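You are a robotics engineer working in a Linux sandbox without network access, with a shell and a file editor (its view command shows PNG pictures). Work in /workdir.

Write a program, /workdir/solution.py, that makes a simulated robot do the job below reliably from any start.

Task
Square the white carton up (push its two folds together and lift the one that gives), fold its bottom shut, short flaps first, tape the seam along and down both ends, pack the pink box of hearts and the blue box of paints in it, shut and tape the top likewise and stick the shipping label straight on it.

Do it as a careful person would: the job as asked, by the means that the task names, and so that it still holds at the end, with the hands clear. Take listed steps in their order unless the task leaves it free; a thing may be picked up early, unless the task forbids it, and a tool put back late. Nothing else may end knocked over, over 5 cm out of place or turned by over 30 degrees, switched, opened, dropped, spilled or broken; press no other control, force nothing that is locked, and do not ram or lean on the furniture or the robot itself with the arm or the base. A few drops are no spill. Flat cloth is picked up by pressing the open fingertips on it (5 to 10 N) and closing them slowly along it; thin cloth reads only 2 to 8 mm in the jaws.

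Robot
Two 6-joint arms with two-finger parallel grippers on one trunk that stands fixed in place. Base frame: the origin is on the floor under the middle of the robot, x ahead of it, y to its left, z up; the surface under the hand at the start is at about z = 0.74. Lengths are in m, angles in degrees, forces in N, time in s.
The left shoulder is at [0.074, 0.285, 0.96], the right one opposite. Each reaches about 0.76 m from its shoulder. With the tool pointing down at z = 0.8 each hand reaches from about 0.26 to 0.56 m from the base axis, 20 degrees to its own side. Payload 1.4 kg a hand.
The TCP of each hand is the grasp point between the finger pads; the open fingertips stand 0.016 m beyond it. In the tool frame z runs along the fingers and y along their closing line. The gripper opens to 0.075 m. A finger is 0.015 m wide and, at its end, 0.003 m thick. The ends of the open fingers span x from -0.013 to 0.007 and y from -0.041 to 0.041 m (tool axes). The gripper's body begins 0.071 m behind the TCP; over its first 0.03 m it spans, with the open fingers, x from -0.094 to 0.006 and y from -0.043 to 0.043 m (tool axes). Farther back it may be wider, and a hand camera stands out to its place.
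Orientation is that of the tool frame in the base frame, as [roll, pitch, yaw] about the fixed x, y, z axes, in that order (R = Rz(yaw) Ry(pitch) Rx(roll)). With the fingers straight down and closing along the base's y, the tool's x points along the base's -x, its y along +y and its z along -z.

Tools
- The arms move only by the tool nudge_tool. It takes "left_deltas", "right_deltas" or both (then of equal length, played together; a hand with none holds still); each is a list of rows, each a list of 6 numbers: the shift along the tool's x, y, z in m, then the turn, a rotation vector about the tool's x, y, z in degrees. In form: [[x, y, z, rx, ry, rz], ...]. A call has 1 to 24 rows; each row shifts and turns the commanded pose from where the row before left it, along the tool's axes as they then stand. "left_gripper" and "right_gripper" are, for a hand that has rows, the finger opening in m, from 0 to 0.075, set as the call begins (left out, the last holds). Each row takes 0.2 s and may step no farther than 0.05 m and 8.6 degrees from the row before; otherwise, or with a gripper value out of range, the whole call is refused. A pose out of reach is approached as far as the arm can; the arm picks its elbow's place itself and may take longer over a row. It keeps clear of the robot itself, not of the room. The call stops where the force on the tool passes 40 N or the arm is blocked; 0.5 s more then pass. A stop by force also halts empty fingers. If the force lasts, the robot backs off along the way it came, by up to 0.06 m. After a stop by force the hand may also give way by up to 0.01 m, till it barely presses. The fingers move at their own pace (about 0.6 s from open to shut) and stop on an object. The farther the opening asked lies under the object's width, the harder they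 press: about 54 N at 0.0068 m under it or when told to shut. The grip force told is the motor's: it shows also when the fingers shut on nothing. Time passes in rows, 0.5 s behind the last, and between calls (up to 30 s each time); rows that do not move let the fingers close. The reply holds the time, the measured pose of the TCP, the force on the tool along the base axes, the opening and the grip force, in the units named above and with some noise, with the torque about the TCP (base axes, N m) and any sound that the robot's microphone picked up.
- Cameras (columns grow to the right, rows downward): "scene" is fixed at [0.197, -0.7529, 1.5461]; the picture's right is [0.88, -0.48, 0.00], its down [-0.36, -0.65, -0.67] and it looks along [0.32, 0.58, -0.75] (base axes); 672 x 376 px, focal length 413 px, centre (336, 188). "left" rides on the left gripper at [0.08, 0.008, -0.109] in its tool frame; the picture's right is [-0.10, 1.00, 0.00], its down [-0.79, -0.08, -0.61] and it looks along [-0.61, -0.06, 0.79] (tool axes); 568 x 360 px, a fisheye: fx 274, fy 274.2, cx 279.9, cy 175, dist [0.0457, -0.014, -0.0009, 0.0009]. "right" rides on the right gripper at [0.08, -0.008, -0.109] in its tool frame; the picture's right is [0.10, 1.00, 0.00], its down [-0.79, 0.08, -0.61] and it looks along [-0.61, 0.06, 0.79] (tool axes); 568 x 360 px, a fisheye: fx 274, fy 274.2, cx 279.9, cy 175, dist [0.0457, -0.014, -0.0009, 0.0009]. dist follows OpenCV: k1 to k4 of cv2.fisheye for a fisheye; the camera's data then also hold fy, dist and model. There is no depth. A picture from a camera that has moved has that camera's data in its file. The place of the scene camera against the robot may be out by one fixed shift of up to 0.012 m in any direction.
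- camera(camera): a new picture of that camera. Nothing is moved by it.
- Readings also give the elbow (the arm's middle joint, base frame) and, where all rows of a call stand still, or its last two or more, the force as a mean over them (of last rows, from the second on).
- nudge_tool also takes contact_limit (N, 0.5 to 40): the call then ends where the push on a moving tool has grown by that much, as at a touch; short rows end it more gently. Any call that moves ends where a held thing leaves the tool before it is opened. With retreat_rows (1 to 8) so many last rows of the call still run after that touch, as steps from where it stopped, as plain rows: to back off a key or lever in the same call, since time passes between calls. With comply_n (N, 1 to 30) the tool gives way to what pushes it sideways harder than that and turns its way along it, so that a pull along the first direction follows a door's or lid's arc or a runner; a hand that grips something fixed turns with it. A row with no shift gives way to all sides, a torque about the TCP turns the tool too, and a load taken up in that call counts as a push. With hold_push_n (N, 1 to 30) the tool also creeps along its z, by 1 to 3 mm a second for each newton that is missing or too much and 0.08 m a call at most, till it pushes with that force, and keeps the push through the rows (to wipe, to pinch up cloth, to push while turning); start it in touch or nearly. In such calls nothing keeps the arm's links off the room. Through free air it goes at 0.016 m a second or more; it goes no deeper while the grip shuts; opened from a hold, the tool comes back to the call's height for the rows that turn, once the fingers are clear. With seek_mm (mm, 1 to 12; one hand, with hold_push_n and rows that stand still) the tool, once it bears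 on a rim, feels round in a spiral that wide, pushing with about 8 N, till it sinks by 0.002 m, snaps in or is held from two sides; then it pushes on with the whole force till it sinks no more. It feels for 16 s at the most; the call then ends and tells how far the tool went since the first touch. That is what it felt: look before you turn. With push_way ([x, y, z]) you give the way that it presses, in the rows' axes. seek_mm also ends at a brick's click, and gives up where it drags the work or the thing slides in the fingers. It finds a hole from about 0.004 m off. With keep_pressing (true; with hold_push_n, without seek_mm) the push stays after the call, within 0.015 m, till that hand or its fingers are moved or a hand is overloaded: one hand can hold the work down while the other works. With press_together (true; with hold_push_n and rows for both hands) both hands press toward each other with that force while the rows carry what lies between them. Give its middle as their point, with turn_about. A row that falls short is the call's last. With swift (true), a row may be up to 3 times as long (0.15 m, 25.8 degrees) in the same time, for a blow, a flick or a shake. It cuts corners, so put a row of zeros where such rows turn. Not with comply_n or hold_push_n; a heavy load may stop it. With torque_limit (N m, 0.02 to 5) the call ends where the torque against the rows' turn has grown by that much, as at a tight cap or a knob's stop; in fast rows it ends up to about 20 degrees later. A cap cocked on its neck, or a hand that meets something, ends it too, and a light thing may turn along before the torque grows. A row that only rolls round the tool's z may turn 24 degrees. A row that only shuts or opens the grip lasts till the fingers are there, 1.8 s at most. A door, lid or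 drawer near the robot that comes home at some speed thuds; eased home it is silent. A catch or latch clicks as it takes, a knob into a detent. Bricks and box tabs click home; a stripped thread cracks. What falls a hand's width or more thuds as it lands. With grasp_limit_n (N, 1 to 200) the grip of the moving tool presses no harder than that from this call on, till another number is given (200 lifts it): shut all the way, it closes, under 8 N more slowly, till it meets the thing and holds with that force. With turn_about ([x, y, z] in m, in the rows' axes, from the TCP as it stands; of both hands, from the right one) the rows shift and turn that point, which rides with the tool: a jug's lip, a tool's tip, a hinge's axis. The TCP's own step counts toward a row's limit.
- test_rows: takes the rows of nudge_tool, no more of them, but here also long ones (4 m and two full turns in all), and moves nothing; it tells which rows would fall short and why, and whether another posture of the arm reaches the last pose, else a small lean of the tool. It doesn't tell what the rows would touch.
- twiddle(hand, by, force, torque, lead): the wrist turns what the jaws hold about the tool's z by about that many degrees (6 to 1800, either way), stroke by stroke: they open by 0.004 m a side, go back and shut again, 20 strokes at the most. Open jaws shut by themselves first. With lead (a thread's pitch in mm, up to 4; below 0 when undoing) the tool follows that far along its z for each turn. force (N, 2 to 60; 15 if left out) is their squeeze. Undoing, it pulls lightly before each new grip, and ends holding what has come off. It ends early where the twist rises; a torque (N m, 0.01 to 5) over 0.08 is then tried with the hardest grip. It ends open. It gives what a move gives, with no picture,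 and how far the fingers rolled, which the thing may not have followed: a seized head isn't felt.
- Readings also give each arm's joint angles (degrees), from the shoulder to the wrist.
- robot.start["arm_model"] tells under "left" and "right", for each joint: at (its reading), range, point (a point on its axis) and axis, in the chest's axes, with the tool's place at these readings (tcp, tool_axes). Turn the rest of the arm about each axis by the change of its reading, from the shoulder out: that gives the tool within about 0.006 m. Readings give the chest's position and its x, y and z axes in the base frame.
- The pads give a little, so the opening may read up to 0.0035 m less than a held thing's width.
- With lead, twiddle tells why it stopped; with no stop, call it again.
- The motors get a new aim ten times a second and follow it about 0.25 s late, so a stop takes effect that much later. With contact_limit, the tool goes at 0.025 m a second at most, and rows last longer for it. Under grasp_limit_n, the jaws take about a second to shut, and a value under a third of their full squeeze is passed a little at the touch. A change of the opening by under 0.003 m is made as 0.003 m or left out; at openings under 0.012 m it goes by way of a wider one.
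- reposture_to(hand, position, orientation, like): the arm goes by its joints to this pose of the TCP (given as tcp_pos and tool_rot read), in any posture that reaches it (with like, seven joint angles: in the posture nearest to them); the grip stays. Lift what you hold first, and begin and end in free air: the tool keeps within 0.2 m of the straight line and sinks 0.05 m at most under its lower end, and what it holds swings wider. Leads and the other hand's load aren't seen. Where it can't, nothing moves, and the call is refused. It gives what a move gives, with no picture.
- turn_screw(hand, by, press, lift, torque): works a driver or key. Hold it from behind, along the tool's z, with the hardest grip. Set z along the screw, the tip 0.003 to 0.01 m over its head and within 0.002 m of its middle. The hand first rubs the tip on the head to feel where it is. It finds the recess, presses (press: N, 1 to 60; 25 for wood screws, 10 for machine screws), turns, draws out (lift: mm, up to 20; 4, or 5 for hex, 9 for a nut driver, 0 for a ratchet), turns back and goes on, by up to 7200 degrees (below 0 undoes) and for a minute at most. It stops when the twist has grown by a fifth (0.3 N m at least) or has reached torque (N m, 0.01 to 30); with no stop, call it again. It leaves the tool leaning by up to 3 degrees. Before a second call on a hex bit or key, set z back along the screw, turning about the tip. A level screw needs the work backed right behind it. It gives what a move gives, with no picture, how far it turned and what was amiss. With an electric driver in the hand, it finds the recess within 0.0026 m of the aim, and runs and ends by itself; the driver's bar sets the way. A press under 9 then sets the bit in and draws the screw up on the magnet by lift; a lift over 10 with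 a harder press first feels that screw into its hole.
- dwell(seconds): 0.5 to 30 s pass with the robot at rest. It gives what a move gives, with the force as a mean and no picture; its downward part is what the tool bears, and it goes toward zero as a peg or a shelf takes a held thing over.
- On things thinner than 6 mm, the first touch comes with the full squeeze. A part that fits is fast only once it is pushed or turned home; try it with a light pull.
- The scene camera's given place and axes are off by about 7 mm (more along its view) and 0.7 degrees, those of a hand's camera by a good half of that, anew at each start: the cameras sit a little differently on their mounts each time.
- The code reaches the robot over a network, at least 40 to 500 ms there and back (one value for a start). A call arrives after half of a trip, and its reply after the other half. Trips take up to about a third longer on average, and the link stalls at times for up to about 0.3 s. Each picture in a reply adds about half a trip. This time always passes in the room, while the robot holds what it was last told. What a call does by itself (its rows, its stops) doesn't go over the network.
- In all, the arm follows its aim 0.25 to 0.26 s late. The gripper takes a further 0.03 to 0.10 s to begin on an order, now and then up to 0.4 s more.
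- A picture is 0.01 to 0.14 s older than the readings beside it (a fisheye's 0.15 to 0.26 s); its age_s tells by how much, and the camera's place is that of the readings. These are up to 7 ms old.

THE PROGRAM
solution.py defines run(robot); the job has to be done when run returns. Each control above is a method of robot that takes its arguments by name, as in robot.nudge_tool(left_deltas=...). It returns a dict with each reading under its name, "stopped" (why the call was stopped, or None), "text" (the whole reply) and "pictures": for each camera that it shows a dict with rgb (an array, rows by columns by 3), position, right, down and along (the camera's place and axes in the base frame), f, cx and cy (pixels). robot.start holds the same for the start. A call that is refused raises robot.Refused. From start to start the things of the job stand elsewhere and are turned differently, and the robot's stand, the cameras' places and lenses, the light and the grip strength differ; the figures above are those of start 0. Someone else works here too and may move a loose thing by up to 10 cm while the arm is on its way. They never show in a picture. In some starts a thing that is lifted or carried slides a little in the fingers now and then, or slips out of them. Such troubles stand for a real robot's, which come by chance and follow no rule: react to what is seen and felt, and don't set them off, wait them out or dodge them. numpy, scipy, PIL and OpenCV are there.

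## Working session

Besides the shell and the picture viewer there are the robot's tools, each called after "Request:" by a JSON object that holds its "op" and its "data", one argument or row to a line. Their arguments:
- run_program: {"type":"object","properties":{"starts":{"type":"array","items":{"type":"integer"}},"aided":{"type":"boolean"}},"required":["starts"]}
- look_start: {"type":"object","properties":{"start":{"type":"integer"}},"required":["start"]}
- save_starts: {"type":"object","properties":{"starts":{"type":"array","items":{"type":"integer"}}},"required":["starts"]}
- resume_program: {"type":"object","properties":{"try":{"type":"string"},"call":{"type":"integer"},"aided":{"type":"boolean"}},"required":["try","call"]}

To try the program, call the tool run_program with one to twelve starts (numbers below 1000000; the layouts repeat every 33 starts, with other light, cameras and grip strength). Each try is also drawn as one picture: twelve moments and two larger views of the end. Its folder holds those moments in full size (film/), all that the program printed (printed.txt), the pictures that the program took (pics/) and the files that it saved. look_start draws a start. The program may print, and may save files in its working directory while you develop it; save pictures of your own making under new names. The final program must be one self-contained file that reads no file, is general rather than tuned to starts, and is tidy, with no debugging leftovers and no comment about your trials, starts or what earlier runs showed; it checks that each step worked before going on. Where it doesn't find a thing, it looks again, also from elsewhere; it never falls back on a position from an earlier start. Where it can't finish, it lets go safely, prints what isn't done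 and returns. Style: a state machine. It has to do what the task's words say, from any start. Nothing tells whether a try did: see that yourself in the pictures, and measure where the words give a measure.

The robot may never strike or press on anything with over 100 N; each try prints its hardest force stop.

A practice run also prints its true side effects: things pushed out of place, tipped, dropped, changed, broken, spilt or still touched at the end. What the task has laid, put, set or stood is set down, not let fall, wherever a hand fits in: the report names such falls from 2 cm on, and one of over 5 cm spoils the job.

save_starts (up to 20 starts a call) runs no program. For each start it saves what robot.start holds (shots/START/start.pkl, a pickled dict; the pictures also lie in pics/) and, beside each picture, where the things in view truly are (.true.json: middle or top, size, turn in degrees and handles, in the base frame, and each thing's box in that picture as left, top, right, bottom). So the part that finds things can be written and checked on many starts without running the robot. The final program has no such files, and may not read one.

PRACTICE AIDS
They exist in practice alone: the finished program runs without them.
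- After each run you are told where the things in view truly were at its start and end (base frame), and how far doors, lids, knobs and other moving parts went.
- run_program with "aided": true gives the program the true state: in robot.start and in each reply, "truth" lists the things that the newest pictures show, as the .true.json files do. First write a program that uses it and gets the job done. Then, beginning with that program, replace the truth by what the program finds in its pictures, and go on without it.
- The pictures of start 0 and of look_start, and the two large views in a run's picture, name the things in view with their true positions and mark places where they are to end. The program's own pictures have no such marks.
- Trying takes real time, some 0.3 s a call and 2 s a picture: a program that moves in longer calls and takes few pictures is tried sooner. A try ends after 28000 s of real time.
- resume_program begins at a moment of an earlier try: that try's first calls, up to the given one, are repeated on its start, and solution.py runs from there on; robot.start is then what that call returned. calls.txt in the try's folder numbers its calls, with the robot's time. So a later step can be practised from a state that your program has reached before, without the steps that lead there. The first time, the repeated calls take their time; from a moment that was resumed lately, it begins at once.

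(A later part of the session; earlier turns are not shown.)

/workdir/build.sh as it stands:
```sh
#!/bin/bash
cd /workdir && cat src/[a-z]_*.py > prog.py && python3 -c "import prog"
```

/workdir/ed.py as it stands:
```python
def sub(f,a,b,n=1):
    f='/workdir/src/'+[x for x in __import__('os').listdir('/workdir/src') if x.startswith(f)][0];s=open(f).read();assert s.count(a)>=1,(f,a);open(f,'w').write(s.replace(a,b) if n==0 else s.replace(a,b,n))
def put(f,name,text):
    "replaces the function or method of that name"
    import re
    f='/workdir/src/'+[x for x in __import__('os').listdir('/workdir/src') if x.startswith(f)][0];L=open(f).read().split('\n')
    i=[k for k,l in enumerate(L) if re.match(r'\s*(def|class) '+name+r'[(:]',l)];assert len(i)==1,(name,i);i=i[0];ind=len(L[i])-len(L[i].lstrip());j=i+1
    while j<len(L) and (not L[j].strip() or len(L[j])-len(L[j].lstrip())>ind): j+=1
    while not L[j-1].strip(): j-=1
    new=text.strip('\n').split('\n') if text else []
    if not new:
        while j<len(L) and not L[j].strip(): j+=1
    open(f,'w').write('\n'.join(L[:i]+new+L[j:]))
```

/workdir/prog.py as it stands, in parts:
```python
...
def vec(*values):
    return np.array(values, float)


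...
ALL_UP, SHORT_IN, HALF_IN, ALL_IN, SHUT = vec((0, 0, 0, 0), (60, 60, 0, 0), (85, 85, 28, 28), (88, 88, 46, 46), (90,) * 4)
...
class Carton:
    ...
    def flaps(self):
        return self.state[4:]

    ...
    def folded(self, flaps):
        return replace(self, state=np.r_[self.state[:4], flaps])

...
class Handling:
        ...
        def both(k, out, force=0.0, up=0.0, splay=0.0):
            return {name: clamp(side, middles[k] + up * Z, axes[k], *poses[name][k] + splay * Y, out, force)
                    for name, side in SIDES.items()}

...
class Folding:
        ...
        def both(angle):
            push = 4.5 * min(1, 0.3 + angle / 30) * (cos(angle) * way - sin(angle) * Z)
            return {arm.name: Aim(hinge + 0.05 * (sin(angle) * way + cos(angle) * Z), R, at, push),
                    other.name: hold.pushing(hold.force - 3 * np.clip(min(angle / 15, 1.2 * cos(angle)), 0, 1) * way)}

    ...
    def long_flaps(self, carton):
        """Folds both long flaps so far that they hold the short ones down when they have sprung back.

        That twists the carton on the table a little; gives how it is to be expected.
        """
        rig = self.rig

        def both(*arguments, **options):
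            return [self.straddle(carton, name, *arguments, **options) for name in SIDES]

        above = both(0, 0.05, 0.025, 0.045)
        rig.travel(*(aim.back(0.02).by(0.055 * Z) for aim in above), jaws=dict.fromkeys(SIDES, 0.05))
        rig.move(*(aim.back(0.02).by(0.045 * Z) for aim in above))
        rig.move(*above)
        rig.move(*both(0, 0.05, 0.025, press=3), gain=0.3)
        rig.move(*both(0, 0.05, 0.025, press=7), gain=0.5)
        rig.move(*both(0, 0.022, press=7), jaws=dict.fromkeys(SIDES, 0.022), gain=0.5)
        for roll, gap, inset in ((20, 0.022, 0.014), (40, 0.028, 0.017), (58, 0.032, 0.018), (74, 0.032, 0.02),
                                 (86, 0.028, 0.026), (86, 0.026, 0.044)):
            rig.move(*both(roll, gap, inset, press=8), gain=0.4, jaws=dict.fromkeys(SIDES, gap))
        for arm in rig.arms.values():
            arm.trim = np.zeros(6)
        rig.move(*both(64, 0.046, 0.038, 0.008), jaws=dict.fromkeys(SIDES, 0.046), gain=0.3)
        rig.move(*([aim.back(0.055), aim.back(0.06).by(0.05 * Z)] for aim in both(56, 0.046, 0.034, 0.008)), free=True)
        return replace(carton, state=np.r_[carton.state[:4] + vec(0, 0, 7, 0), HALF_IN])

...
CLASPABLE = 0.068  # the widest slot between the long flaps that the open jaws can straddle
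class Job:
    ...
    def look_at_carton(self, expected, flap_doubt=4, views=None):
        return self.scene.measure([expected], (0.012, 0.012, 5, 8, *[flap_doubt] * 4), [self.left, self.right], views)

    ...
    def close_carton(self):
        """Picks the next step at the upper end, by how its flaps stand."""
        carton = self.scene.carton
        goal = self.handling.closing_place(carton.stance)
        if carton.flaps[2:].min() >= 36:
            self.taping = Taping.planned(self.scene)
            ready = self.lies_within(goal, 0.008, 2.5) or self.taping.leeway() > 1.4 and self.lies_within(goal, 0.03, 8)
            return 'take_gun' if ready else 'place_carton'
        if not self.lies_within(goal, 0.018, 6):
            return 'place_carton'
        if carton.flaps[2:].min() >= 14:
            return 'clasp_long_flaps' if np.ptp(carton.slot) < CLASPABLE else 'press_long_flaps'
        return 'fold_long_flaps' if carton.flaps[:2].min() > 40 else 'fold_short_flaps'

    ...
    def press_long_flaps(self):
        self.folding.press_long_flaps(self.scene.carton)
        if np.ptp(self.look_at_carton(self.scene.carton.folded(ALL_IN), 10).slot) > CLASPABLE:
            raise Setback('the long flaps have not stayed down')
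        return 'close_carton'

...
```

```bash
cd /workdir && ./lg 432 520 097_start43 | cut -c1-200 | grep -v tumble | head -34
```

```text
#432 long_flaps:2190 l e[1 -2 5] 1d F[0 -1 -8] R5 g50 r e[-3 1 1] 2d F[1 0 -9] R10 g49 BW=90 Bb=90 Fb=90 Lb=90 Rb=90 Lt=103 Rt=103 |529 -104 792 y-89 t90
#433 long_flaps:2191 l e[2 -2 5] 1d F[0 -1 -8] R6 g22 L45/5 r e[3 1 1] 1d F[0 -1 -7] R8 g22 BW=90 Bb=90 Fb=90 Lb=90 Rb=90 Bt=5 Lt=103 Rt=103 |529 -104 792 y-89 t90
#434 long_flaps:2194 l e[-1 -2 4] 2d F[2 -1 -10] R9 g23 L56/5 r e[3 1 1] 2d F[0 -1 -9] R10 g22 BW=90 Bb=90 Fb=90 Lb=90 Rb=90 Bt=9 Ft=12 Lt=103 Rt=103 |529 -104 792 y-89 t90
#435 long_flaps:2194 l e[-3 -1 2] 2d F[4 -3 -11] R7 g28 L61/5 r e[2 1 -1] 1d F[0 -1 -9] R11 g28 BW=90 Bb=90 Fb=90 Lb=90 Rb=90 Bt=23 Ft=24 Lt=103 Rt=103 |529 -101 792 y-88 t90
#436 long_flaps:2194 l e[-3 -1 2] 1d F[5 -4 -12] R9 g32 L66/6 r e[2 1 0] 1d F[0 -1 -9] R11 g32 L42/7 BW=90 Bb=90 Fb=90 Lb=90 Rb=90 Bt=35 Ft=36 Lt=102 Rt=101 |529 -101 792 y-88
#437 long_flaps:2194 l e[-1 -1 2] 1d F[5 -4 -10] R9 g32 L81/7 r e[2 2 1] 1d F[0 -2 -8] R11 g32 L43/7 BW=90 Bb=90 Fb=90 Lb=90 Rb=90 Bt=48 Ft=48 Lt=100 Rt=99 |529 -101 792 y-88 
#438 long_flaps:2194 l e[3 1 4] 2d F[1 -1 -8] R7 g26 L81/8 r e[-4 3 1] 1d F[0 -3 -7] R10 g26 BW=90 Bb=90 Fb=90 Lb=90 Rb=90 Bt=60 Ft=61 Lt=98 Rt=98 |529 -101 792 y-88 t90
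#439 long_flaps:2194 l e[9 7 7] 3d F[3 -4 -11] R7 g24 L74/9 r e[-14 2 1] 3d F[2 -3 -7] R14 g25 L45/6 BW=90 Bb=90 Fb=90 Lb=90 Rb=90 Bt=62 Ft=63 Lt=96 Rt=98 |531 -95 792 y-85 t9
#440 long_flaps:2197 l e[4 3 5] 1d F[1 -2 -2] R2 g46 r e[-4 3 3] 2d F[0 0 -2] R3 g46 BW=90 Bb=90 Fb=90 Lb=90 Rb=90 Bt=31 Ft=32 Lt=85 Rt=85 |532 -95 792 y-85 t90
#441 long_flaps:2198 l e[0 1 4] 1d F[1 -1 -1] R2 g46 r e[0 2 0] 1d F[1 -1 1] R1 g46 BW=90 Bb=90 Fb=90 Lb=90 Rb=90 Bt=31 Ft=31 Lt=84 Rt=84 |532 -95 792 y-85 t90
   fit card slr s0.76 [456,-98,-84,90,84,85,32,19] +- [0.3,0.5,0.3,0.4]
== #444 1038s close_carton
== #444 1038s place_carton
#458 hover:2145 r e[1 0 -1] 0d F[0 0 0] R4 g60 BW=90 Bt=31 Ft=31 Lt=84 Rt=84 |527 -80 792 y-87 t90
#459 hover:2145 l e[-1 5 1] 1d F[0 -1 -2] R5 g60 BW=90 Bt=31 Ft=31 Lt=84 Rt=84 |527 -80 792 y-87 t90
   fit card slr s0.77 [450,-79,-86,89,84,84,33,32] +- [0.4,0.6,0.3,0.6]
== #462 1086s close_carton
== #462 1086s press_long_flaps
#464 press_long_flaps:2218 r e[-1 3 1] 0d F[0 -1 1] R6 g0 BW=90 Lb=90 Bt=31 Ft=31 Lt=84 Rt=84 |527 -80 792 y-87 t90
#465 press_long_flaps:2218 l e[-2 2 -1] 0d F[0 0 0] R3 g0 BW=90 Lb=90 Bt=31 Ft=31 Lt=84 Rt=84 |527 -80 792 y-87 t90
#466 press_long_flaps:2219 l e[-6 6 -5] 2d F[1 -2 -1] R2 g0 r e[-4 2 -1] 1d F[0 -1 0] R3 g0 BW=90 Lb=90 Bt=31 Ft=31 Lt=84 Rt=84 |527 -80 792 y-87 t90
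#467 press_long_flaps:2221 l e[-1 0 -1] 0d F[3 -1 -2] R7 g0 r e[1 3 -1] 1d F[-3 -2 -1] R6 g0 G41/43/37/26 BW=90 Lb=90 Bt=47 Ft=49 Lt=87 Rt=86 |526 -81 792 y-87 t90
#468 press_long_flaps:2221 l e[0 -1 2] 1d F[3 -1 -6] R7 g0 r e[2 3 -1] 1d F[-3 -2 -3] R7 g0 BW=90 Lb=90 Bt=62 Ft=65 Lt=88 Rt=88 |526 -81 792 y-87 t90
#469 press_long_flaps:2221 l e[4 4 -5] 1d F[2 -2 -8] R6 g0 L44/3 r e[-7 -2 -5] 2d F[-1 -1 -4] R4 g0 BW=90 Lb=90 Bt=86 Ft=86 Lt=89 Rt=89 |526 -81 792 y-87 t90
#470 press_long_flaps:2221 l e[1 -6 5] 2d F[0 0 -7] R8 g0 L61/5 r e[5 1 5] 1d F[0 -1 -5] R8 g0 L42/3 BW=90 Lb=90 Bt=90 Ft=90 Lt=90 Rt=90 |526 -81 792 y-87 t90
#471 press_long_flaps:2222 l e[-1 2 -1] 0d F[0 0 0] R3 g0 r e[1 1 2] 0d F[0 0 0] R7 g0 BW=90 Lb=90 Bt=48 Ft=48 Lt=86 Rt=87 |526 -81 792 y-87 t90
   fit card slr s0.87 [448,-77,-88,91,87,88,49,50] +- [0.3,0.8,0.2,0.8]
== #474 1116s close_carton
   leeway 2.29 slant 1 pitch 78 hold [-0.043  0.007  0.003] [ 0.19 -0.38 -0.91]
== #474 1116s take_gun
```

```bash
cd /workdir && python3 - <<'EOF'
from ed import *
sub('j','(86, 0.028, 0.026), (86, 0.026, 0.044)):','(86, 0.028, 0.026), (86, 0.015, 0.036)):')
EOF
./build.sh && ./rs 092_start43 426 "stop='close_carton',most=1"
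```

```text
(no output)
```

Request:
{"op": "resume_program", "data": {
  "try": "092_start43",
  "call": 426,
  "aided": true
}}

```text
start 43: the program ran to its end; ended at 1040 s after 18 calls; force stops 0; side effects: none; picture: runs/098_start43/film.png
truly, at the start (base frame, m): pink box of hearts middle [0.481, 0.165, 0.76], turned 110.0 degrees; white carton inside top [0.44, -0.052, 0.813], turned -108.0 degrees; blue box of paints middle [0.437, 0.323, 0.757], turned -134.0 degrees; shipping label middle [0.705, 0.195, 0.815], turned -57.0 degrees; white carton back bottom flap middle [0.358, -0.173, 0.751], turned to 0.0 degrees (shut 90.0, open 0.0); white carton right bottom flap middle [0.353, -0.202, 0.744], turned to -0.0 degrees (shut 90.0, open 0.0); white carton front bottom flap middle [0.401, -0.039, 0.742], turned to 0.0 degrees (shut 90.0, open 0.0); white carton left bottom flap middle [0.413, -0.012, 0.748], turned to 0.0 degrees (shut 90.0, open 0.0); white carton back wall middle [0.44, -0.199, 0.751], turned to 178.0 degrees (shut 90.0, open 0.0); white carton right wall middle [0.431, -0.228, 0.744], turned to 2.0 degrees (shut 90.0, open 0.0); white carton left wall middle [0.492, -0.037, 0.748], turned to 2.0 degrees (shut 90.0, open 0.0); white carton back top flap middle [0.523, -0.225, 0.751], turned to 0.0 degrees (shut 90.0, open 0.0); white carton right top flap middle [0.51, -0.253, 0.744], turned to -0.0 degrees (shut 90.0, open 0.0); white carton front top flap middle [0.565, -0.092, 0.742], turned to 0.0 degrees (shut 90.0, open 0.0); white carton left top flap middle [0.571, -0.062, 0.748], turned to 0.0 degrees (shut 90.0, open 0.0); label feeder middle [0.733, 0.213, 0.777], turned -57.0 degrees
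truly, at the end (base frame, m): white carton middle [0.528, -0.093, 0.792], turned -85.0 degrees; blue box of paints middle [0.455, -0.098, 0.805], turned -175.0 degrees; shipping label middle [0.705, 0.195, 0.815], turned -57.0 degrees; white carton left top flap middle [0.451, -0.033, 0.842], turned to 84.7 degrees (shut 90.0, open 0.0); white carton right top flap middle [0.462, -0.165, 0.843], turned to 84.6 degrees (shut 90.0, open 0.0); white carton front top flap middle [0.509, -0.094, 0.873], turned to 32.3 degrees (shut 90.0, open 0.0); white carton back top flap middle [0.403, -0.104, 0.873], turned to 31.5 degrees (shut 90.0, open 0.0); white carton right wall middle [0.465, -0.201, 0.792], turned to 89.8 degrees (shut 90.0, open 0.0); white carton left wall middle [0.448, 0.002, 0.792], turned to 89.8 degrees (shut 90.0, open 0.0); white carton back wall middle [0.385, -0.105, 0.792], turned to 90.2 degrees (shut 90.0, open 0.0); label feeder middle [0.733, 0.213, 0.777], turned -57.0 degrees; red tape gun middle [0.365, -0.554, 0.769], turned 63.0 degrees; carton leaflet middle [0.815, -0.12, 0.873], turned -94.0 degrees
truly, parts that move: white carton back bottom flap turns from 90 (shut) to 0 (open) degrees: 0 at the start, 0 to 0 on the way, 0 at the end; white carton right bottom flap turns from 90 (shut) to 0 (open) degrees: -0 at the start, -0 to 89.7 on the way, 89.7 at the end; white carton front bottom flap turns from 90 (shut) to 0 (open) degrees: 0 at the start, 0 to 0 on the way, 0 at the end; white carton left bottom flap turns from 90 (shut) to 0 (open) degrees: 0 at the start, 0 to 0 on the way, 0 at the end; white carton back wall turns from 90 (shut) to 0 (open) degrees: 178 at the start, 90.2 to 178 on the way, 90.2 at the end; white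 carton right wall turns from 90 (shut) to 0 (open) degrees: 2 at the start, 2 to 89.8 on the way, 89.8 at the end; white carton left wall turns from 90 (shut) to 0 (open) degrees: 2 at the start, 2 to 89.8 on the way, 89.8 at the end; white carton back top flap turns from 90 (shut) to 0 (open) degrees: 0 at the start, 0 to 63.5 on the way, 31.5 at the end
```

```bash
cd /workdir && ./lg 437 520 098_start43 | cut -c1-220 | grep -v tumble | head -34
```

```text
#437 long_flaps:2194 l e[-1 0 4] 0d F[4 -3 -10] R8 g32 L69/7 r e[1 3 1] 1d F[0 -2 -8] R10 g32 L44/7 BW=90 Rb=90 Bt=47 Ft=48 Lt=100 Rt=99 |529 -101 792 y-88 t90
#438 long_flaps:2194 l e[2 1 4] 1d F[0 0 -7] R9 g28 L80/7 r e[-3 3 1] 1d F[1 -3 -7] R10 g27 L43/7 BW=90 Rb=90 Bt=60 Ft=60 Lt=100 Rt=98 |529 -101 792 y-88 t90
#439 long_flaps:2194 l e[8 3 9] 2d F[-2 1 -7] R11 g17 L71/9 r e[-10 8 4] 3d F[1 -6 -7] R13 g20 L47/9 BW=90 Rb=90 Bt=64 Ft=66 Lt=95 Rt=96 |529 -94 792 y-86 t90
#440 long_flaps:2197 l e[6 3 5] 1d F[1 -2 -2] R2 g46 r e[-5 4 3] 3d F[0 -1 -2] R3 g46 BW=90 Rb=90 Bt=32 Ft=32 Lt=85 Rt=85 |528 -93 792 y-85 t90
#441 long_flaps:2198 l e[1 1 4] 1d F[0 -1 -1] R2 g46 r e[0 2 -1] 1d F[0 -1 1] R1 g46 BW=90 Rb=90 Bt=32 Ft=32 Lt=85 Rt=85 |528 -93 792 y-85 t90
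   fit card slr s0.78 [452,-95,-84,90,85,85,33,18] +- [0.3,0.5,0.3,0.4]
== #444 1038s close_carton
```

```bash
cd /workdir && python3 - <<'EOF'
from ed import *
sub('j',"""        for roll, gap, inset in ((20, 0.022, 0.014), (40, 0.028, 0.017), (58, 0.032, 0.018), (74, 0.032, 0.02),
                                 (86, 0.028, 0.026), (86, 0.015, 0.036)):
""","""        for roll, gap, inset in ((20, 0.022, 0.014), (40, 0.028, 0.017), (58, 0.032, 0.018), (74, 0.032, 0.021),
                                 (86, 0.026, 0.029)):
""")
sub('j','both(64, 0.046, 0.038, 0.008)','both(60, 0.046, 0.03, 0.008)')
sub('j','both(56, 0.046, 0.034, 0.008)','both(52, 0.046, 0.028, 0.008)')
sub('j','vec(0, 0, 7, 0)','vec(0, 0, 5, 0)')
sub('z',"""            return 'clasp_long_flaps' if np.ptp(carton.slot) < CLASPABLE else 'press_long_flaps'
""","""            one_down = carton.flaps[2:].max() > 42 and np.ptp(carton.slot) < CLASPABLE
            return 'clasp_long_flaps' if one_down else 'press_long_flaps'
""")
sub('z',"""        if np.ptp(self.look_at_carton(self.scene.carton.folded(ALL_IN), 10).slot) > CLASPABLE:
""","""        if self.look_at_carton(self.scene.carton.folded(ALL_IN), 10).flaps[2:].max() < 36:
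""")
EOF
./build.sh
grep -l "held thing left" runs/*/log.txt | while read f; do grep -H "SETBACK Slipped" $f | cut -c1-220; done; echo; for r in runs/089* runs/092*; do echo -n "$r $(grep -c 'seize.*:' $r/log.txt) $(tail -1 $r/log.txt | cut -c1-30) ;"; done
```

```text
runs/088_start4/log.txt:!! SETBACK Slipped the pink box slipped out of the hand [('clear_work_place', 2235), ('shift', 1575), ('pick', 1513), ('go', 1486), ('move', 509), ('after_stop', 526)]
runs/089_start0/log.txt:!! SETBACK Slipped the pink box slipped out of the hand [('clear_work_place', 2263), ('shift', 1581), ('put', 1530), ('travel', 639), ('move', 515), ('after_stop', 532)]
runs/089_start0/log.txt:!! SETBACK Slipped the blue box slipped out of the hand [('pack', 2391), ('pack', 1595), ('pick', 1519), ('go', 1492), ('move', 515), ('after_stop', 532)]
runs/089_start1/log.txt:!! SETBACK Slipped the gun slipped out of the hand [('tape', 2358), ('lay', 2135), ('hold_flaps', 2071), ('travel', 639), ('move', 515), ('after_stop', 532)]
runs/089_start5/log.txt:!! SETBACK Slipped the gun slipped out of the hand [('tape', 2358), ('lay', 2135), ('hold_flaps', 2071), ('travel', 639), ('move', 515), ('after_stop', 532)]
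runs/089_start5/log.txt:!! SETBACK Slipped the gun slipped out of the hand [('tape', 2359), ('put_down', 1539), ('put', 1530), ('travel', 639), ('move', 515), ('after_stop', 532)]
runs/092_start46/log.txt:!! SETBACK Slipped the gun slipped out of the hand [('tape', 2565), ('lay', 2297), ('cut', 2290), ('move', 534), ('after_stop', 551)]

runs/089_start0 0 !! SETBACK Setback the label w ;runs/089_start1 0 #833 1678s finish:2418 l e[-2  ;runs/089_start3 0 !! SETBACK Setback the right h ;runs/089_start5 0 !! SETBACK Setback the gun was ;runs/089_start6 0 !! SETBACK Setback the carton  ;runs/089_start7 0 !! SETBACK Setback the right h ;runs/092_start33 20 !! SETBACK Setback the right h ;runs/092_start36 15 !! SETBACK Setback the gun doe ;runs/092_start38 0 !! SETBACK Setback the sheet w ;runs/092_start39 10 !! SETBACK Setback the carton  ;runs/092_start40 15 !! SETBACK Setback the gun doe ;runs/092_start41 15 !! SETBACK Setback the gun doe ;runs/092_start42 15 !! SETBACK Setback the gun doe ;runs/092_start43 30 !! SETBACK Setback the label w ;runs/092_start44 10 !! SETBACK Setback the gun doe ;runs/092_start45 40 #827 2107s finish:2638 l e[3 1 ;runs/092_start46 20 !! SETBACK Setback the fallen  ;runs/092_start47 15 !! SETBACK Setback the gun doe ;
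```

```bash
cd /workdir && for r in 089_start1 089_start5 092_start46 089_start0 088_start4; do echo "--- $r"; grep -v "fit \| pic " runs/$r/log.txt | grep -B3 "SETBACK Slipped" | cut -c1-150; done; cat src/e_things.py
```

```text
--- 089_start1
#292 517s pick/go:1492 r e[-2 4 -1] 0d F[0 0 0] R6 g22 Bb=46 Fb=48 Lb=87 Rb=87 |366 -72 861 y-90 t90
== #292 517s tape
#293 521s lay/hold_flaps:2071 r e[1 -31 -45] 57d F[1 1 -4] R2 g0 L240/38 BW=90 Bb=46 Fb=48 Lb=87 Rb=87 |366 -72 861 y-90 t90 >> ['stopped in row 17 (r
!! SETBACK Slipped the gun slipped out of the hand [('tape', 2358), ('lay', 2135), ('hold_flaps', 2071), ('travel', 639), ('move', 515), ('after_stop'
--- 089_start5
#278 502s pick/go:1492 r e[0 3 3] 0d F[0 0 -1] R5 g22 Bb=45 Fb=46 Lb=86 Rb=86 |384 -73 861 y-89 t90
== #278 502s tape
#279 506s lay/hold_flaps:2071 r e[-14 -58 -75] 86d F[0 1 -3] R1 g0 L334/60 Bb=45 Fb=46 Lb=86 Rb=86 |384 -73 861 y-89 t90 >> ['stopped in row 11 (right
!! SETBACK Slipped the gun slipped out of the hand [('tape', 2358), ('lay', 2135), ('hold_flaps', 2071), ('travel', 639), ('move', 515), ('after_stop'
--
#348 656s lay/cut:2130 r e[-1 0 -5] 1d F[1 0 -1] R6 g22 L49/4 BW=90 Bb=90 Fb=90 Lb=90 Rb=90 |381 -80 861 y-89 t90
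#349 658s lay/cut:2130 r e[-1 2 -1] 0d F[1 0 0] R6 g22 L47/3 BW=90 Bb=90 Fb=90 Lb=90 Rb=90 |381 -80 861 y-89 t90 >> ['heard: snap']
#351 671s put_down/put:1530 r e[141 -61 262] 61d F[-3 2 -1] R1 g0 L315/30  |381 -80 861 y-89 t90 >> ['stopped in row 24 (right hand): the held thing l
!! SETBACK Slipped the gun slipped out of the hand [('tape', 2359), ('put_down', 1539), ('put', 1530), ('travel', 639), ('move', 515), ('after_stop', 
--- 092_start46
#333 636s lay/cut:2287 r e[1 -4 -5] 1d F[-1 0 1] R6 g22 H[46 -15 -11][-45 2 6] BW=90 Bb=90 Fb=90 Lb=90 |380 -80 861 y-89 t90
#334 637s lay/cut:2290 r e[0 -2 -10] 1d F[-1 0 1] R7 g22 L50/3 H[48 -16 -9][-44 0 7] BW=90 Bb=90 Fb=90 Lb=90 |380 -80 861 y-89 t90
#335 639s lay/cut:2290 r e[9 9 29] 5d F[0 0 -4] R1 g0 H[401 82 -19][449 10 20] BW=90 Bb=90 Fb=90 Lb=90 |375 -168 861 y-83 t90 >> ['heard: snap, thud',
!! SETBACK Slipped the gun slipped out of the hand [('tape', 2565), ('lay', 2297), ('cut', 2290), ('move', 534), ('after_stop', 551)]
--- 089_start0
#55 90s shift/pick:1510 l e[3 0 2] 0d F[0 -1 -2] R5 g55 BW=178 |342 -257 742 y-59 t0
#56 92s pick/go:1492 l e[-1 1 3] 0d F[0 0 -1] R3 g55 BW=178 |342 -257 742 y-59 t0
#57 96s shift/put:1530 l e[47 -244 122] 91d F[0 1 1] R1 g40 L280/111 BW=178 |342 -257 742 y-59 t0 >> ['heard: thud', 'stopped in row 10 (left hand): t
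!! SETBACK Slipped the pink box slipped out of the hand [('clear_work_place', 2263), ('shift', 1581), ('put', 1530), ('travel', 639), ('move', 515), (
--
#443 809s pick/go:1492 l e[-1 0 0] 0d F[0 0 0] R1 g75 BW=91 Fb=90 Lb=90 Rb=90 Lt=-2 |454 21 792 y-89 t90
#444 812s pack/pick:1510 l e[-1 0 0] 0d F[0 0 0] R1 g48 BW=91 Fb=90 Lb=90 Rb=90 Lt=-2 |454 21 792 y-89 t90
#445 813s pick/go:1492 l e[-4 -1 -1] 0d F[0 1 -5] R1 g36 BW=91 Fb=90 Lb=90 Rb=90 Lt=-2 |454 21 792 y-89 t90 >> ['stopped in row 4 (left hand): the hel
!! SETBACK Slipped the blue box slipped out of the hand [('pack', 2391), ('pack', 1595), ('pick', 1519), ('go', 1492), ('move', 515), ('after_stop', 5
--- 088_start4
#54 113s pick/go:1486 l e[0 0 -1] 0d F[0 0 1] R4 g75 BW=178 |480 -98 742 y-79 t0
#55 115s shift/pick:1504 l e[0 0 -2] 0d F[0 0 1] R4 g55 BW=178 |480 -98 742 y-79 t0
#56 117s pick/go:1486 l e[1 -1 4] 0d F[0 0 -4] R1 g47 BW=178 |480 -98 742 y-79 t0 >> ['stopped in row 4 (left hand): the held thing left the tool; the
!! SETBACK Slipped the pink box slipped out of the hand [('clear_work_place', 2235), ('shift', 1575), ('pick', 1513), ('go', 1486), ('move', 509), ('a


# ---------------------------------------------------------------- the things

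LENGTH, WIDTH, HEIGHT, CARD = 0.2, 0.14, 0.1, 0.0035
LONG_FLAP, SHORT_FLAP = 0.07, 0.066
SHEET = vec(LENGTH + WIDTH + CARD, HEIGHT + 2 * LONG_FLAP, 0.011)
BOXES = {'pink box': (vec(0.115, 0.055, 0.04), 'red'), 'blue box': (vec(0.12, 0.048, 0.035), 'blue')}
PACKING_ORDER = list(BOXES)
LABEL = vec(0.1, 0.06, 0)
FEEDER = vec(0.12, 0.118, 0.075)
FEEDER_BEHIND_LABEL = 0.033

# The gun's frame has its origin where the handle is gripped, x toward the roller and z up as it lies.
GUN_HEIGHT = TABLE + 0.029
GUN_ROLLER, GUN_ROLL = vec(0.192, -0.029, 0), vec(0.088, 0.0275, 0)
GUN_FACES = np.vstack([box_faces((-0.1, -0.0105, -0.015), (0.027, 0.0105, 0.015)),
                       disc_faces(GUN_ROLL + 0.025 * Z, 0.037)])
GUN_HULL = np.vstack([*GUN_FACES[:2], *(disc_faces(middle + z * Z, radius)[:, 1] for z in (-0.029, 0.027)
                                        for middle, radius in ((GUN_ROLL, 0.051), (GUN_ROLLER, 0.014)))])
GUN_RESTS = vec((0, 0), (0, 180), (-21, -90), (47, -90), (-6, 90))  # pitch and roll: on either side, or on an edge


def block_at(place, size, shift=ZERO):
    """The block of a thing that stands on the table, reaching down into it."""
    return Block(at_height(place, TABLE + size[2] - 0.2) + turn(Z, place[2]) @ shift, at_height(size, 0.4), place[2])


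def anywhere(points):
    return (np.abs(points[..., 1] + 0.1) < 0.65) & (points[..., 0] < 0.78)


def near(place, distance):
    return lambda points: norm(points[..., :2] - place[:2]) < distance


def sheet_shape(place):
    """The two upper panels of the flat carton."""
    left, crease, right = vec(-SHEET[0] / 2, 0, 0.006), vec(WIDTH - SHEET[0] / 2, 0, 0.011), vec(SHEET[0] / 2, 0, 0.011)
    half = SHEET[1] / 2 * Y
    return posed(np.array([quad(left, half, crease - left), quad(crease, half, right - crease)]) + TABLE * Z, place)


def find_sheet(views, allowed, last):
    """The flat carton's middle, and the bearing from its short upper panel to its long one."""
    slit = np.array([(u, w * side, TABLE + 0.01) for u in np.linspace(-0.036, -0.024, 9)
                     for w in np.linspace(0.06, 0.11, 10) for side in (1, -1)])

    def slit_darkness(found):
        points = posed(slit, found.state)
        shades = [view.sample(view.rgb, view.project(points))[view.shows(points), 1] for view in views]
        return np.mean([1 - np.percentile(s, 15) / np.percentile(s, 85) for s in shades if len(s) > 40] or 0)

    guess = search(views, [('white', TABLE + 0.01, rectangle(*SHEET[:2], 0.03))], 0.25, allowed)
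    fits = [best_fit(sheet_shape, [guess, last], (0.01, 0.01, 4), views, 'white')]
    fits.append(fit(sheet_shape, fits[0].state - np.sign(fits[0].state[2] + 90) * 180 * Z, (0.01, 0.01, 4), views, 'white'))
    return max(fits, key=slit_darkness)


def box_shape(size):
    return lambda place: posed(box_faces((*-size[:2] / 2, TABLE), (*size[:2] / 2, TABLE + size[2])), place)


def find_box(name, views, allowed, last):
    """A box with its white label up; one that has fallen may show a plain face instead."""
    size, colour = BOXES[name]

    def border(along, across):
        return rectangle(*size[:2] + 0.004, 0.03)(along, across) - 2 * within(along, across, *size[:2] - 0.012)

    def found(size, layers):
        return best_fit(box_shape(size), [search(views, layers, 0.1, allowed), last], (0.008, 0.008, 8), views, colour)

    fits = [found(size, [(colour, TABLE + size[2] - 0.002, border),
                         ('white', TABLE + size[2], rectangle(*size[:2] - 0.014, 0.008))])]
    if fits[0].support < WELL_SEEN:
        fits += [found(each, [(colour, TABLE + each[2], rectangle(*each[:2], 0.03))]) for each in (size, size[[0, 2, 1]])]
    return max(fits, key=lambda each: each.support)


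def gun_shape(place):
    return posed(GUN_FACES + GUN_HEIGHT * Z, place)


def find_gun(views, allowed, last):
    def core(along, across):
        radius = np.hypot(along - GUN_ROLL[0], across - GUN_ROLL[1])
        return 2.0 * (radius < 0.036) - (radius < 0.054)

    layers = [('red', GUN_HEIGHT + 0.026, core),
              ('red', GUN_HEIGHT + 0.012, lambda along, across: rectangle(0.12, 0.026)(along + 0.038, across))]
    guess = search(views, layers, 0.15, allowed, range(0, 360, 5))
    return best_fit(gun_shape, [guess, last], (0.008, 0.008, 5), views, 'red')


def gun_pose(state):
    """The gun's origin and axes for (x, y, the gap under it, bearing, pitch, roll); the state may be a stack."""
    R = Rotation.from_euler('ZYX', state[..., 3:], degrees=True).as_matrix()
    return state[..., :3] + (TABLE - (R[..., 2, :] @ GUN_HULL.T).min(-1))[..., None] * Z, R


def gun_colours(states, views, images):
    """For handle, hub and roll at these states: how much of their colour shows in images of red and of tape,
    and how much of them is in view."""
    ring = np.array([heading(angle) for angle in range(0, 360, 60)])
    points = np.vstack([np.linspace(-0.088 * X, 0.015 * X, 6), GUN_ROLL + 0.026 * Z + 0.022 * ring,
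                        GUN_ROLL + 0.046 * ring, GUN_ROLLER])
    p, R = gun_pose(states)
    points, total, weight = points @ np.swapaxes(R, 1, 2) + p[:, None], 0, 1.0
    for view, image in zip(views, images):
        red, tape, free = np.moveaxis(view.sample(image, view.project(points)), -1, 0)
        facing = np.clip(3 * (unit(view.position - p) * R[:, :, 2]).sum(1), 0, 1)[:, None]
        shown = free * np.c_[np.full((len(p), 6), 1.5), np.repeat(facing, 6, 1), np.full((len(p), 7), 0.7)]
        total += (shown * np.c_[red[:, :12], np.maximum(tape, facing * red)[:, 12:]]).sum(1)
        weight += shown.sum(1)
    return total, weight


def fit_fallen_gun(views, around, carton_height):
    """The gun's state however it lies, on the table or on the carton, and how well its colours show there."""
    random = np.random.default_rng(0)
    sharp = [np.dstack([likeness(view, 'red'), likeness(view, 'tape'), np.float32(view.free)]) for view in views]
    kinds = vec(*((*around[:2], base, bearing, *rest) for base in (0, carton_height) for bearing in range(0, 360, 45)
                  for rest in GUN_RESTS[:2 if base else None]))[:, None]
    states = kinds + random.uniform(-1, 1, (len(kinds), 900, 6)) * vec(0.25, 0.25, 0, 23, 0, 0)
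    for scale in 0.8 ** np.arange(12):
        images = [cv2.GaussianBlur(image, (0, 0), 2 + 9 * scale ** 2) for image in sharp]
        states[..., 2] = np.abs(states[..., 2])
        shown, in_view = np.moveaxis([gun_colours(each, views, images) for each in states], 1, 0)
        unsteady = np.tanh(norm((states - kinds) / vec(np.inf, np.inf, 0.03, np.inf, 30, 30)))
        scores = (shown - 0.6 * (1 - scale) * in_view) / len(views) - 0.8 * unsteady
        best = np.take_along_axis(states, np.argsort(-scores)[:, :6, None], 1)
        jitter = scale * random.normal(size=(len(kinds), 150, 6)) * vec(0.02, 0.02, 0.003, 14, 6, 8)
        states = np.hstack([best, np.repeat(best, 25, 1) + jitter])
    return best[scores.max(1).argmax(), 0], (shown / in_view).flat[scores.argmax()]


def label_shape(z):
    return lambda place: posed(box_faces((*-LABEL[:2] / 2, z), (*LABEL[:2] / 2, z))[-1:], place)


def find_label(views, allowed, last):
    """The label on its feeder: its middle, and the bearing from its free end into the feeder."""
    z = TABLE + FEEDER[2]

    def surround(along, across):
        return within(along - FEEDER_BEHIND_LABEL, across, *FEEDER[1::-1]) - 2.0 * within(along, across, *LABEL[:2])

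    layers = [('white', z, rectangle(*LABEL[:2])), ('dark', z, surround)]
    guess = search(views, layers, 0.12, allowed, range(-75, 76, 5))
    return best_fit(label_shape(z), [guess, last], (0.008, 0.008, 6), views, 'white')


def find_table(views):
    """Where the wooden table begins ahead of the robot, and where it ends on the left."""
    grid = table_grid(TABLE, 0.004)
    warmth, weight = fused(views, lambda view: view.rgb @ np.float32([1, 0, -0.6]), grid)
    xs, ys = grid[0, :, 0], grid[:, 0, 1]
    ahead = np.median(warmth[np.abs(ys + 0.1) < 0.45], 0)
    front = xs[2 + np.argmax((ahead[4:] - ahead[:-4]) * (xs[2:-2] < 0.42) * (xs[2:-2] > 0.14))]
    redness = fused(views, lambda view: view.rgb @ np.float32([1, -1, 0]), grid)[0]
    across = np.median(redness[:, np.abs(xs - front - 0.17) < 0.15], 1)
    return front, ys[3 + np.argmax((across[:-6] - across[6:]) * (ys[3:-3] > 0.25))]


def find_leaflet(marks, things):
    """A block round the marks that stand above the table and belong to none of the things."""
    above = (marks[:, 2] > TABLE + 0.02) & (marks[:, 2] < TABLE + 0.2) & (np.abs(marks[:, 0] - 0.72) < 0.2)
    marks = marks[above & (np.abs(marks[:, 1] + 0.2) < 0.45) & np.all([b.distance(marks) > 0.03 for b in things], 0)]
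    for reach in (0.3, 0.28):
        marks = marks[norm((marks - np.median(marks, 0)) * vec(2.5, 1, 0)) < reach]
    bearing = -np.degrees(np.linalg.lstsq(np.c_[marks[:, 1:], np.ones(len(marks))], marks[:, 0], rcond=None)[0][0])
    low, high = np.percentile(marks @ turn(Z, bearing), [2, 98], axis=0) + np.outer([-1, 1], vec(0.025, 0.05, 0))
    return Block(at_height(turn(Z, bearing) @ (low + high) / 2, TABLE), at_height(high - low, 0.54), bearing)


FINDERS = {'sheet': find_sheet, 'gun': find_gun, 'label': find_label, **{name: partial(find_box, name) for name in BOXES}}

# The size of the block that each thing fills, and the shift of its middle from the thing's place.
ROOM = {'sheet': (SHEET, ZERO), 'gun': (vec(0.31, 0.125, 0.058), vec(0.055, 0.016, 0)),
        'label': (FEEDER + 0.02 * X, (FEEDER_BEHIND_LABEL - 0.01) * X), **{name: (BOXES[name][0], ZERO) for name in BOXES}}
```

```bash
cd /workdir && sed -n '1,75p' src/a_geometry.py | grep -v "^$"; grep -n "def cheapest" -A8 src/*.py; grep -n "taken" src/*.py; cat t27.py | head -30
```

```text
"""Square up, fold, tape, pack and label a carton with a two-armed robot.
The program is a state machine (class Job). Lengths are in m, angles in degrees, forces in N,
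all in the robot's base frame unless a name says otherwise.
"""
from collections import Counter
from contextlib import suppress
from copy import copy
from dataclasses import dataclass, field, replace
from functools import partial
from itertools import combinations, product
import cv2
import numpy as np
from scipy.optimize import lsq_linear
from scipy.spatial.transform import Rotation
class Setback(Exception):
    """A step did not give the result that it should."""
TROUBLES = Setback, ValueError, IndexError, cv2.error  # the last three come of pictures that show too little
# ---------------------------------------------------------------- geometry
X, Y, Z = np.eye(3)
ZERO = np.zeros(3)
LEVEL = X + Y
TABLE = 0.74
def vec(*values):
    return np.array(values, float)
def norm(v):
    return np.linalg.norm(v, axis=-1)
def unit(v):
    return v / np.maximum(norm(v), 1e-12)[..., None]
def sin(angle):
    return np.sin(np.radians(angle))
def cos(angle):
    return np.cos(np.radians(angle))
def wrap(angle, period=360):
    return (angle + period / 2) % period - period / 2
def heading(angle):
    return vec(cos(angle), sin(angle), 0)
def azimuth(v):
    return np.degrees(np.arctan2(v[1], v[0]))
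def at_height(p, z):
    return vec(p[0], p[1], z)
def turn(axis, angle=1.0):
    """The rotation by the rotation vector axis * angle."""
    return Rotation.from_rotvec(axis * angle, degrees=True).as_matrix()
def turn_between(a, b):
src/a_geometry.py:112:def cheapest(plans, failure):
src/a_geometry.py-113-    """The plan with the least cost, which is its first item, without that cost."""
src/a_geometry.py-114-    best = min(plans, key=lambda plan: plan[0], default=[np.inf])
src/a_geometry.py-115-    if not np.isfinite(best[0]):
src/a_geometry.py-116-        raise Setback(failure)
src/a_geometry.py-117-    return best[1:]
src/a_geometry.py-118-
src/a_geometry.py-119-
src/a_geometry.py-120-def refine(cost, start, low, high, random):
src/h_carrying.py:6:# By the side from which a fallen gun's handle is taken: the pitch and roll at which a hand can set it down.
src/h_carrying.py:12:    """How a thing is taken, and the load that it is in its own frame, whose origin lies at a height."""
src/h_carrying.py:47:        self.taken = None
src/h_carrying.py:68:        self.taken = name, grasp, found
src/h_carrying.py:106:        """Sets what the hand holds down where it was taken, or where it can lie better."""
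src/h_carrying.py:108:            self.put(*self.taken)
src/h_carrying.py:162:        return cheapest(plans, f'the {name} cannot be taken upright')
src/h_carrying.py:183:    """Turns the gun so that it can be taken for taping, which is with the hand's camera over the roll."""
src/h_carrying.py:246:        self.taken = 'gun', *landing
from dev import *
import time
j,s,T=load('089_start5',397);sc=j.scene
for st in ([0.539,-0.755,0,87,-21,-90],[0.45,-0.5,0,87,-21,-90],[0.4,-0.45,0,20,-6,90],[0.4,-0.45,0,200,0,180],[0.4,-0.5,0,90,47,-90],[0.45,-0.1,0.174,90,0,0],[0.45,-0.1,0.174,90,0,180],[0.42,0.1,0,10,-6,90]):
    sc.fallen_gun=gun_pose(vec(*st));t=time.time()
    try: g,r,spot=j.gun.plan_righting();print(st,g.R[:,2].round(2),r.R[:,2].round(2),r.p.round(2),spot,round(j.right.margin(g)),round(j.right.margin(r)),round(sc.aim_cost(j.right,[r],0.04,['gun']),1),'%.1fs'%(time.time()-t))
    except Setback as e: print(st,e)
# label match
j,s,T=load('089_start1',812);V=views('089_start1');L=j.labelling;pl=j.scene.places['label']
W=[v for v in V if 758<v.n<766 and v.camera=='left'][:2];print([v.n for v in W]);L.print=shades(W,patch(pl,TABLE+FEEDER[2],LABEL-0.008))
pts=patch(L.goal(),j.scene.carton.rim[2],LABEL)
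for v in V:
    if v.n>812 and v.shows(pts).mean()>.5: L.views_of=lambda *a:[v];print(v.n,v.camera,v.shows(pts).mean().round(2),L.on_carton())
```

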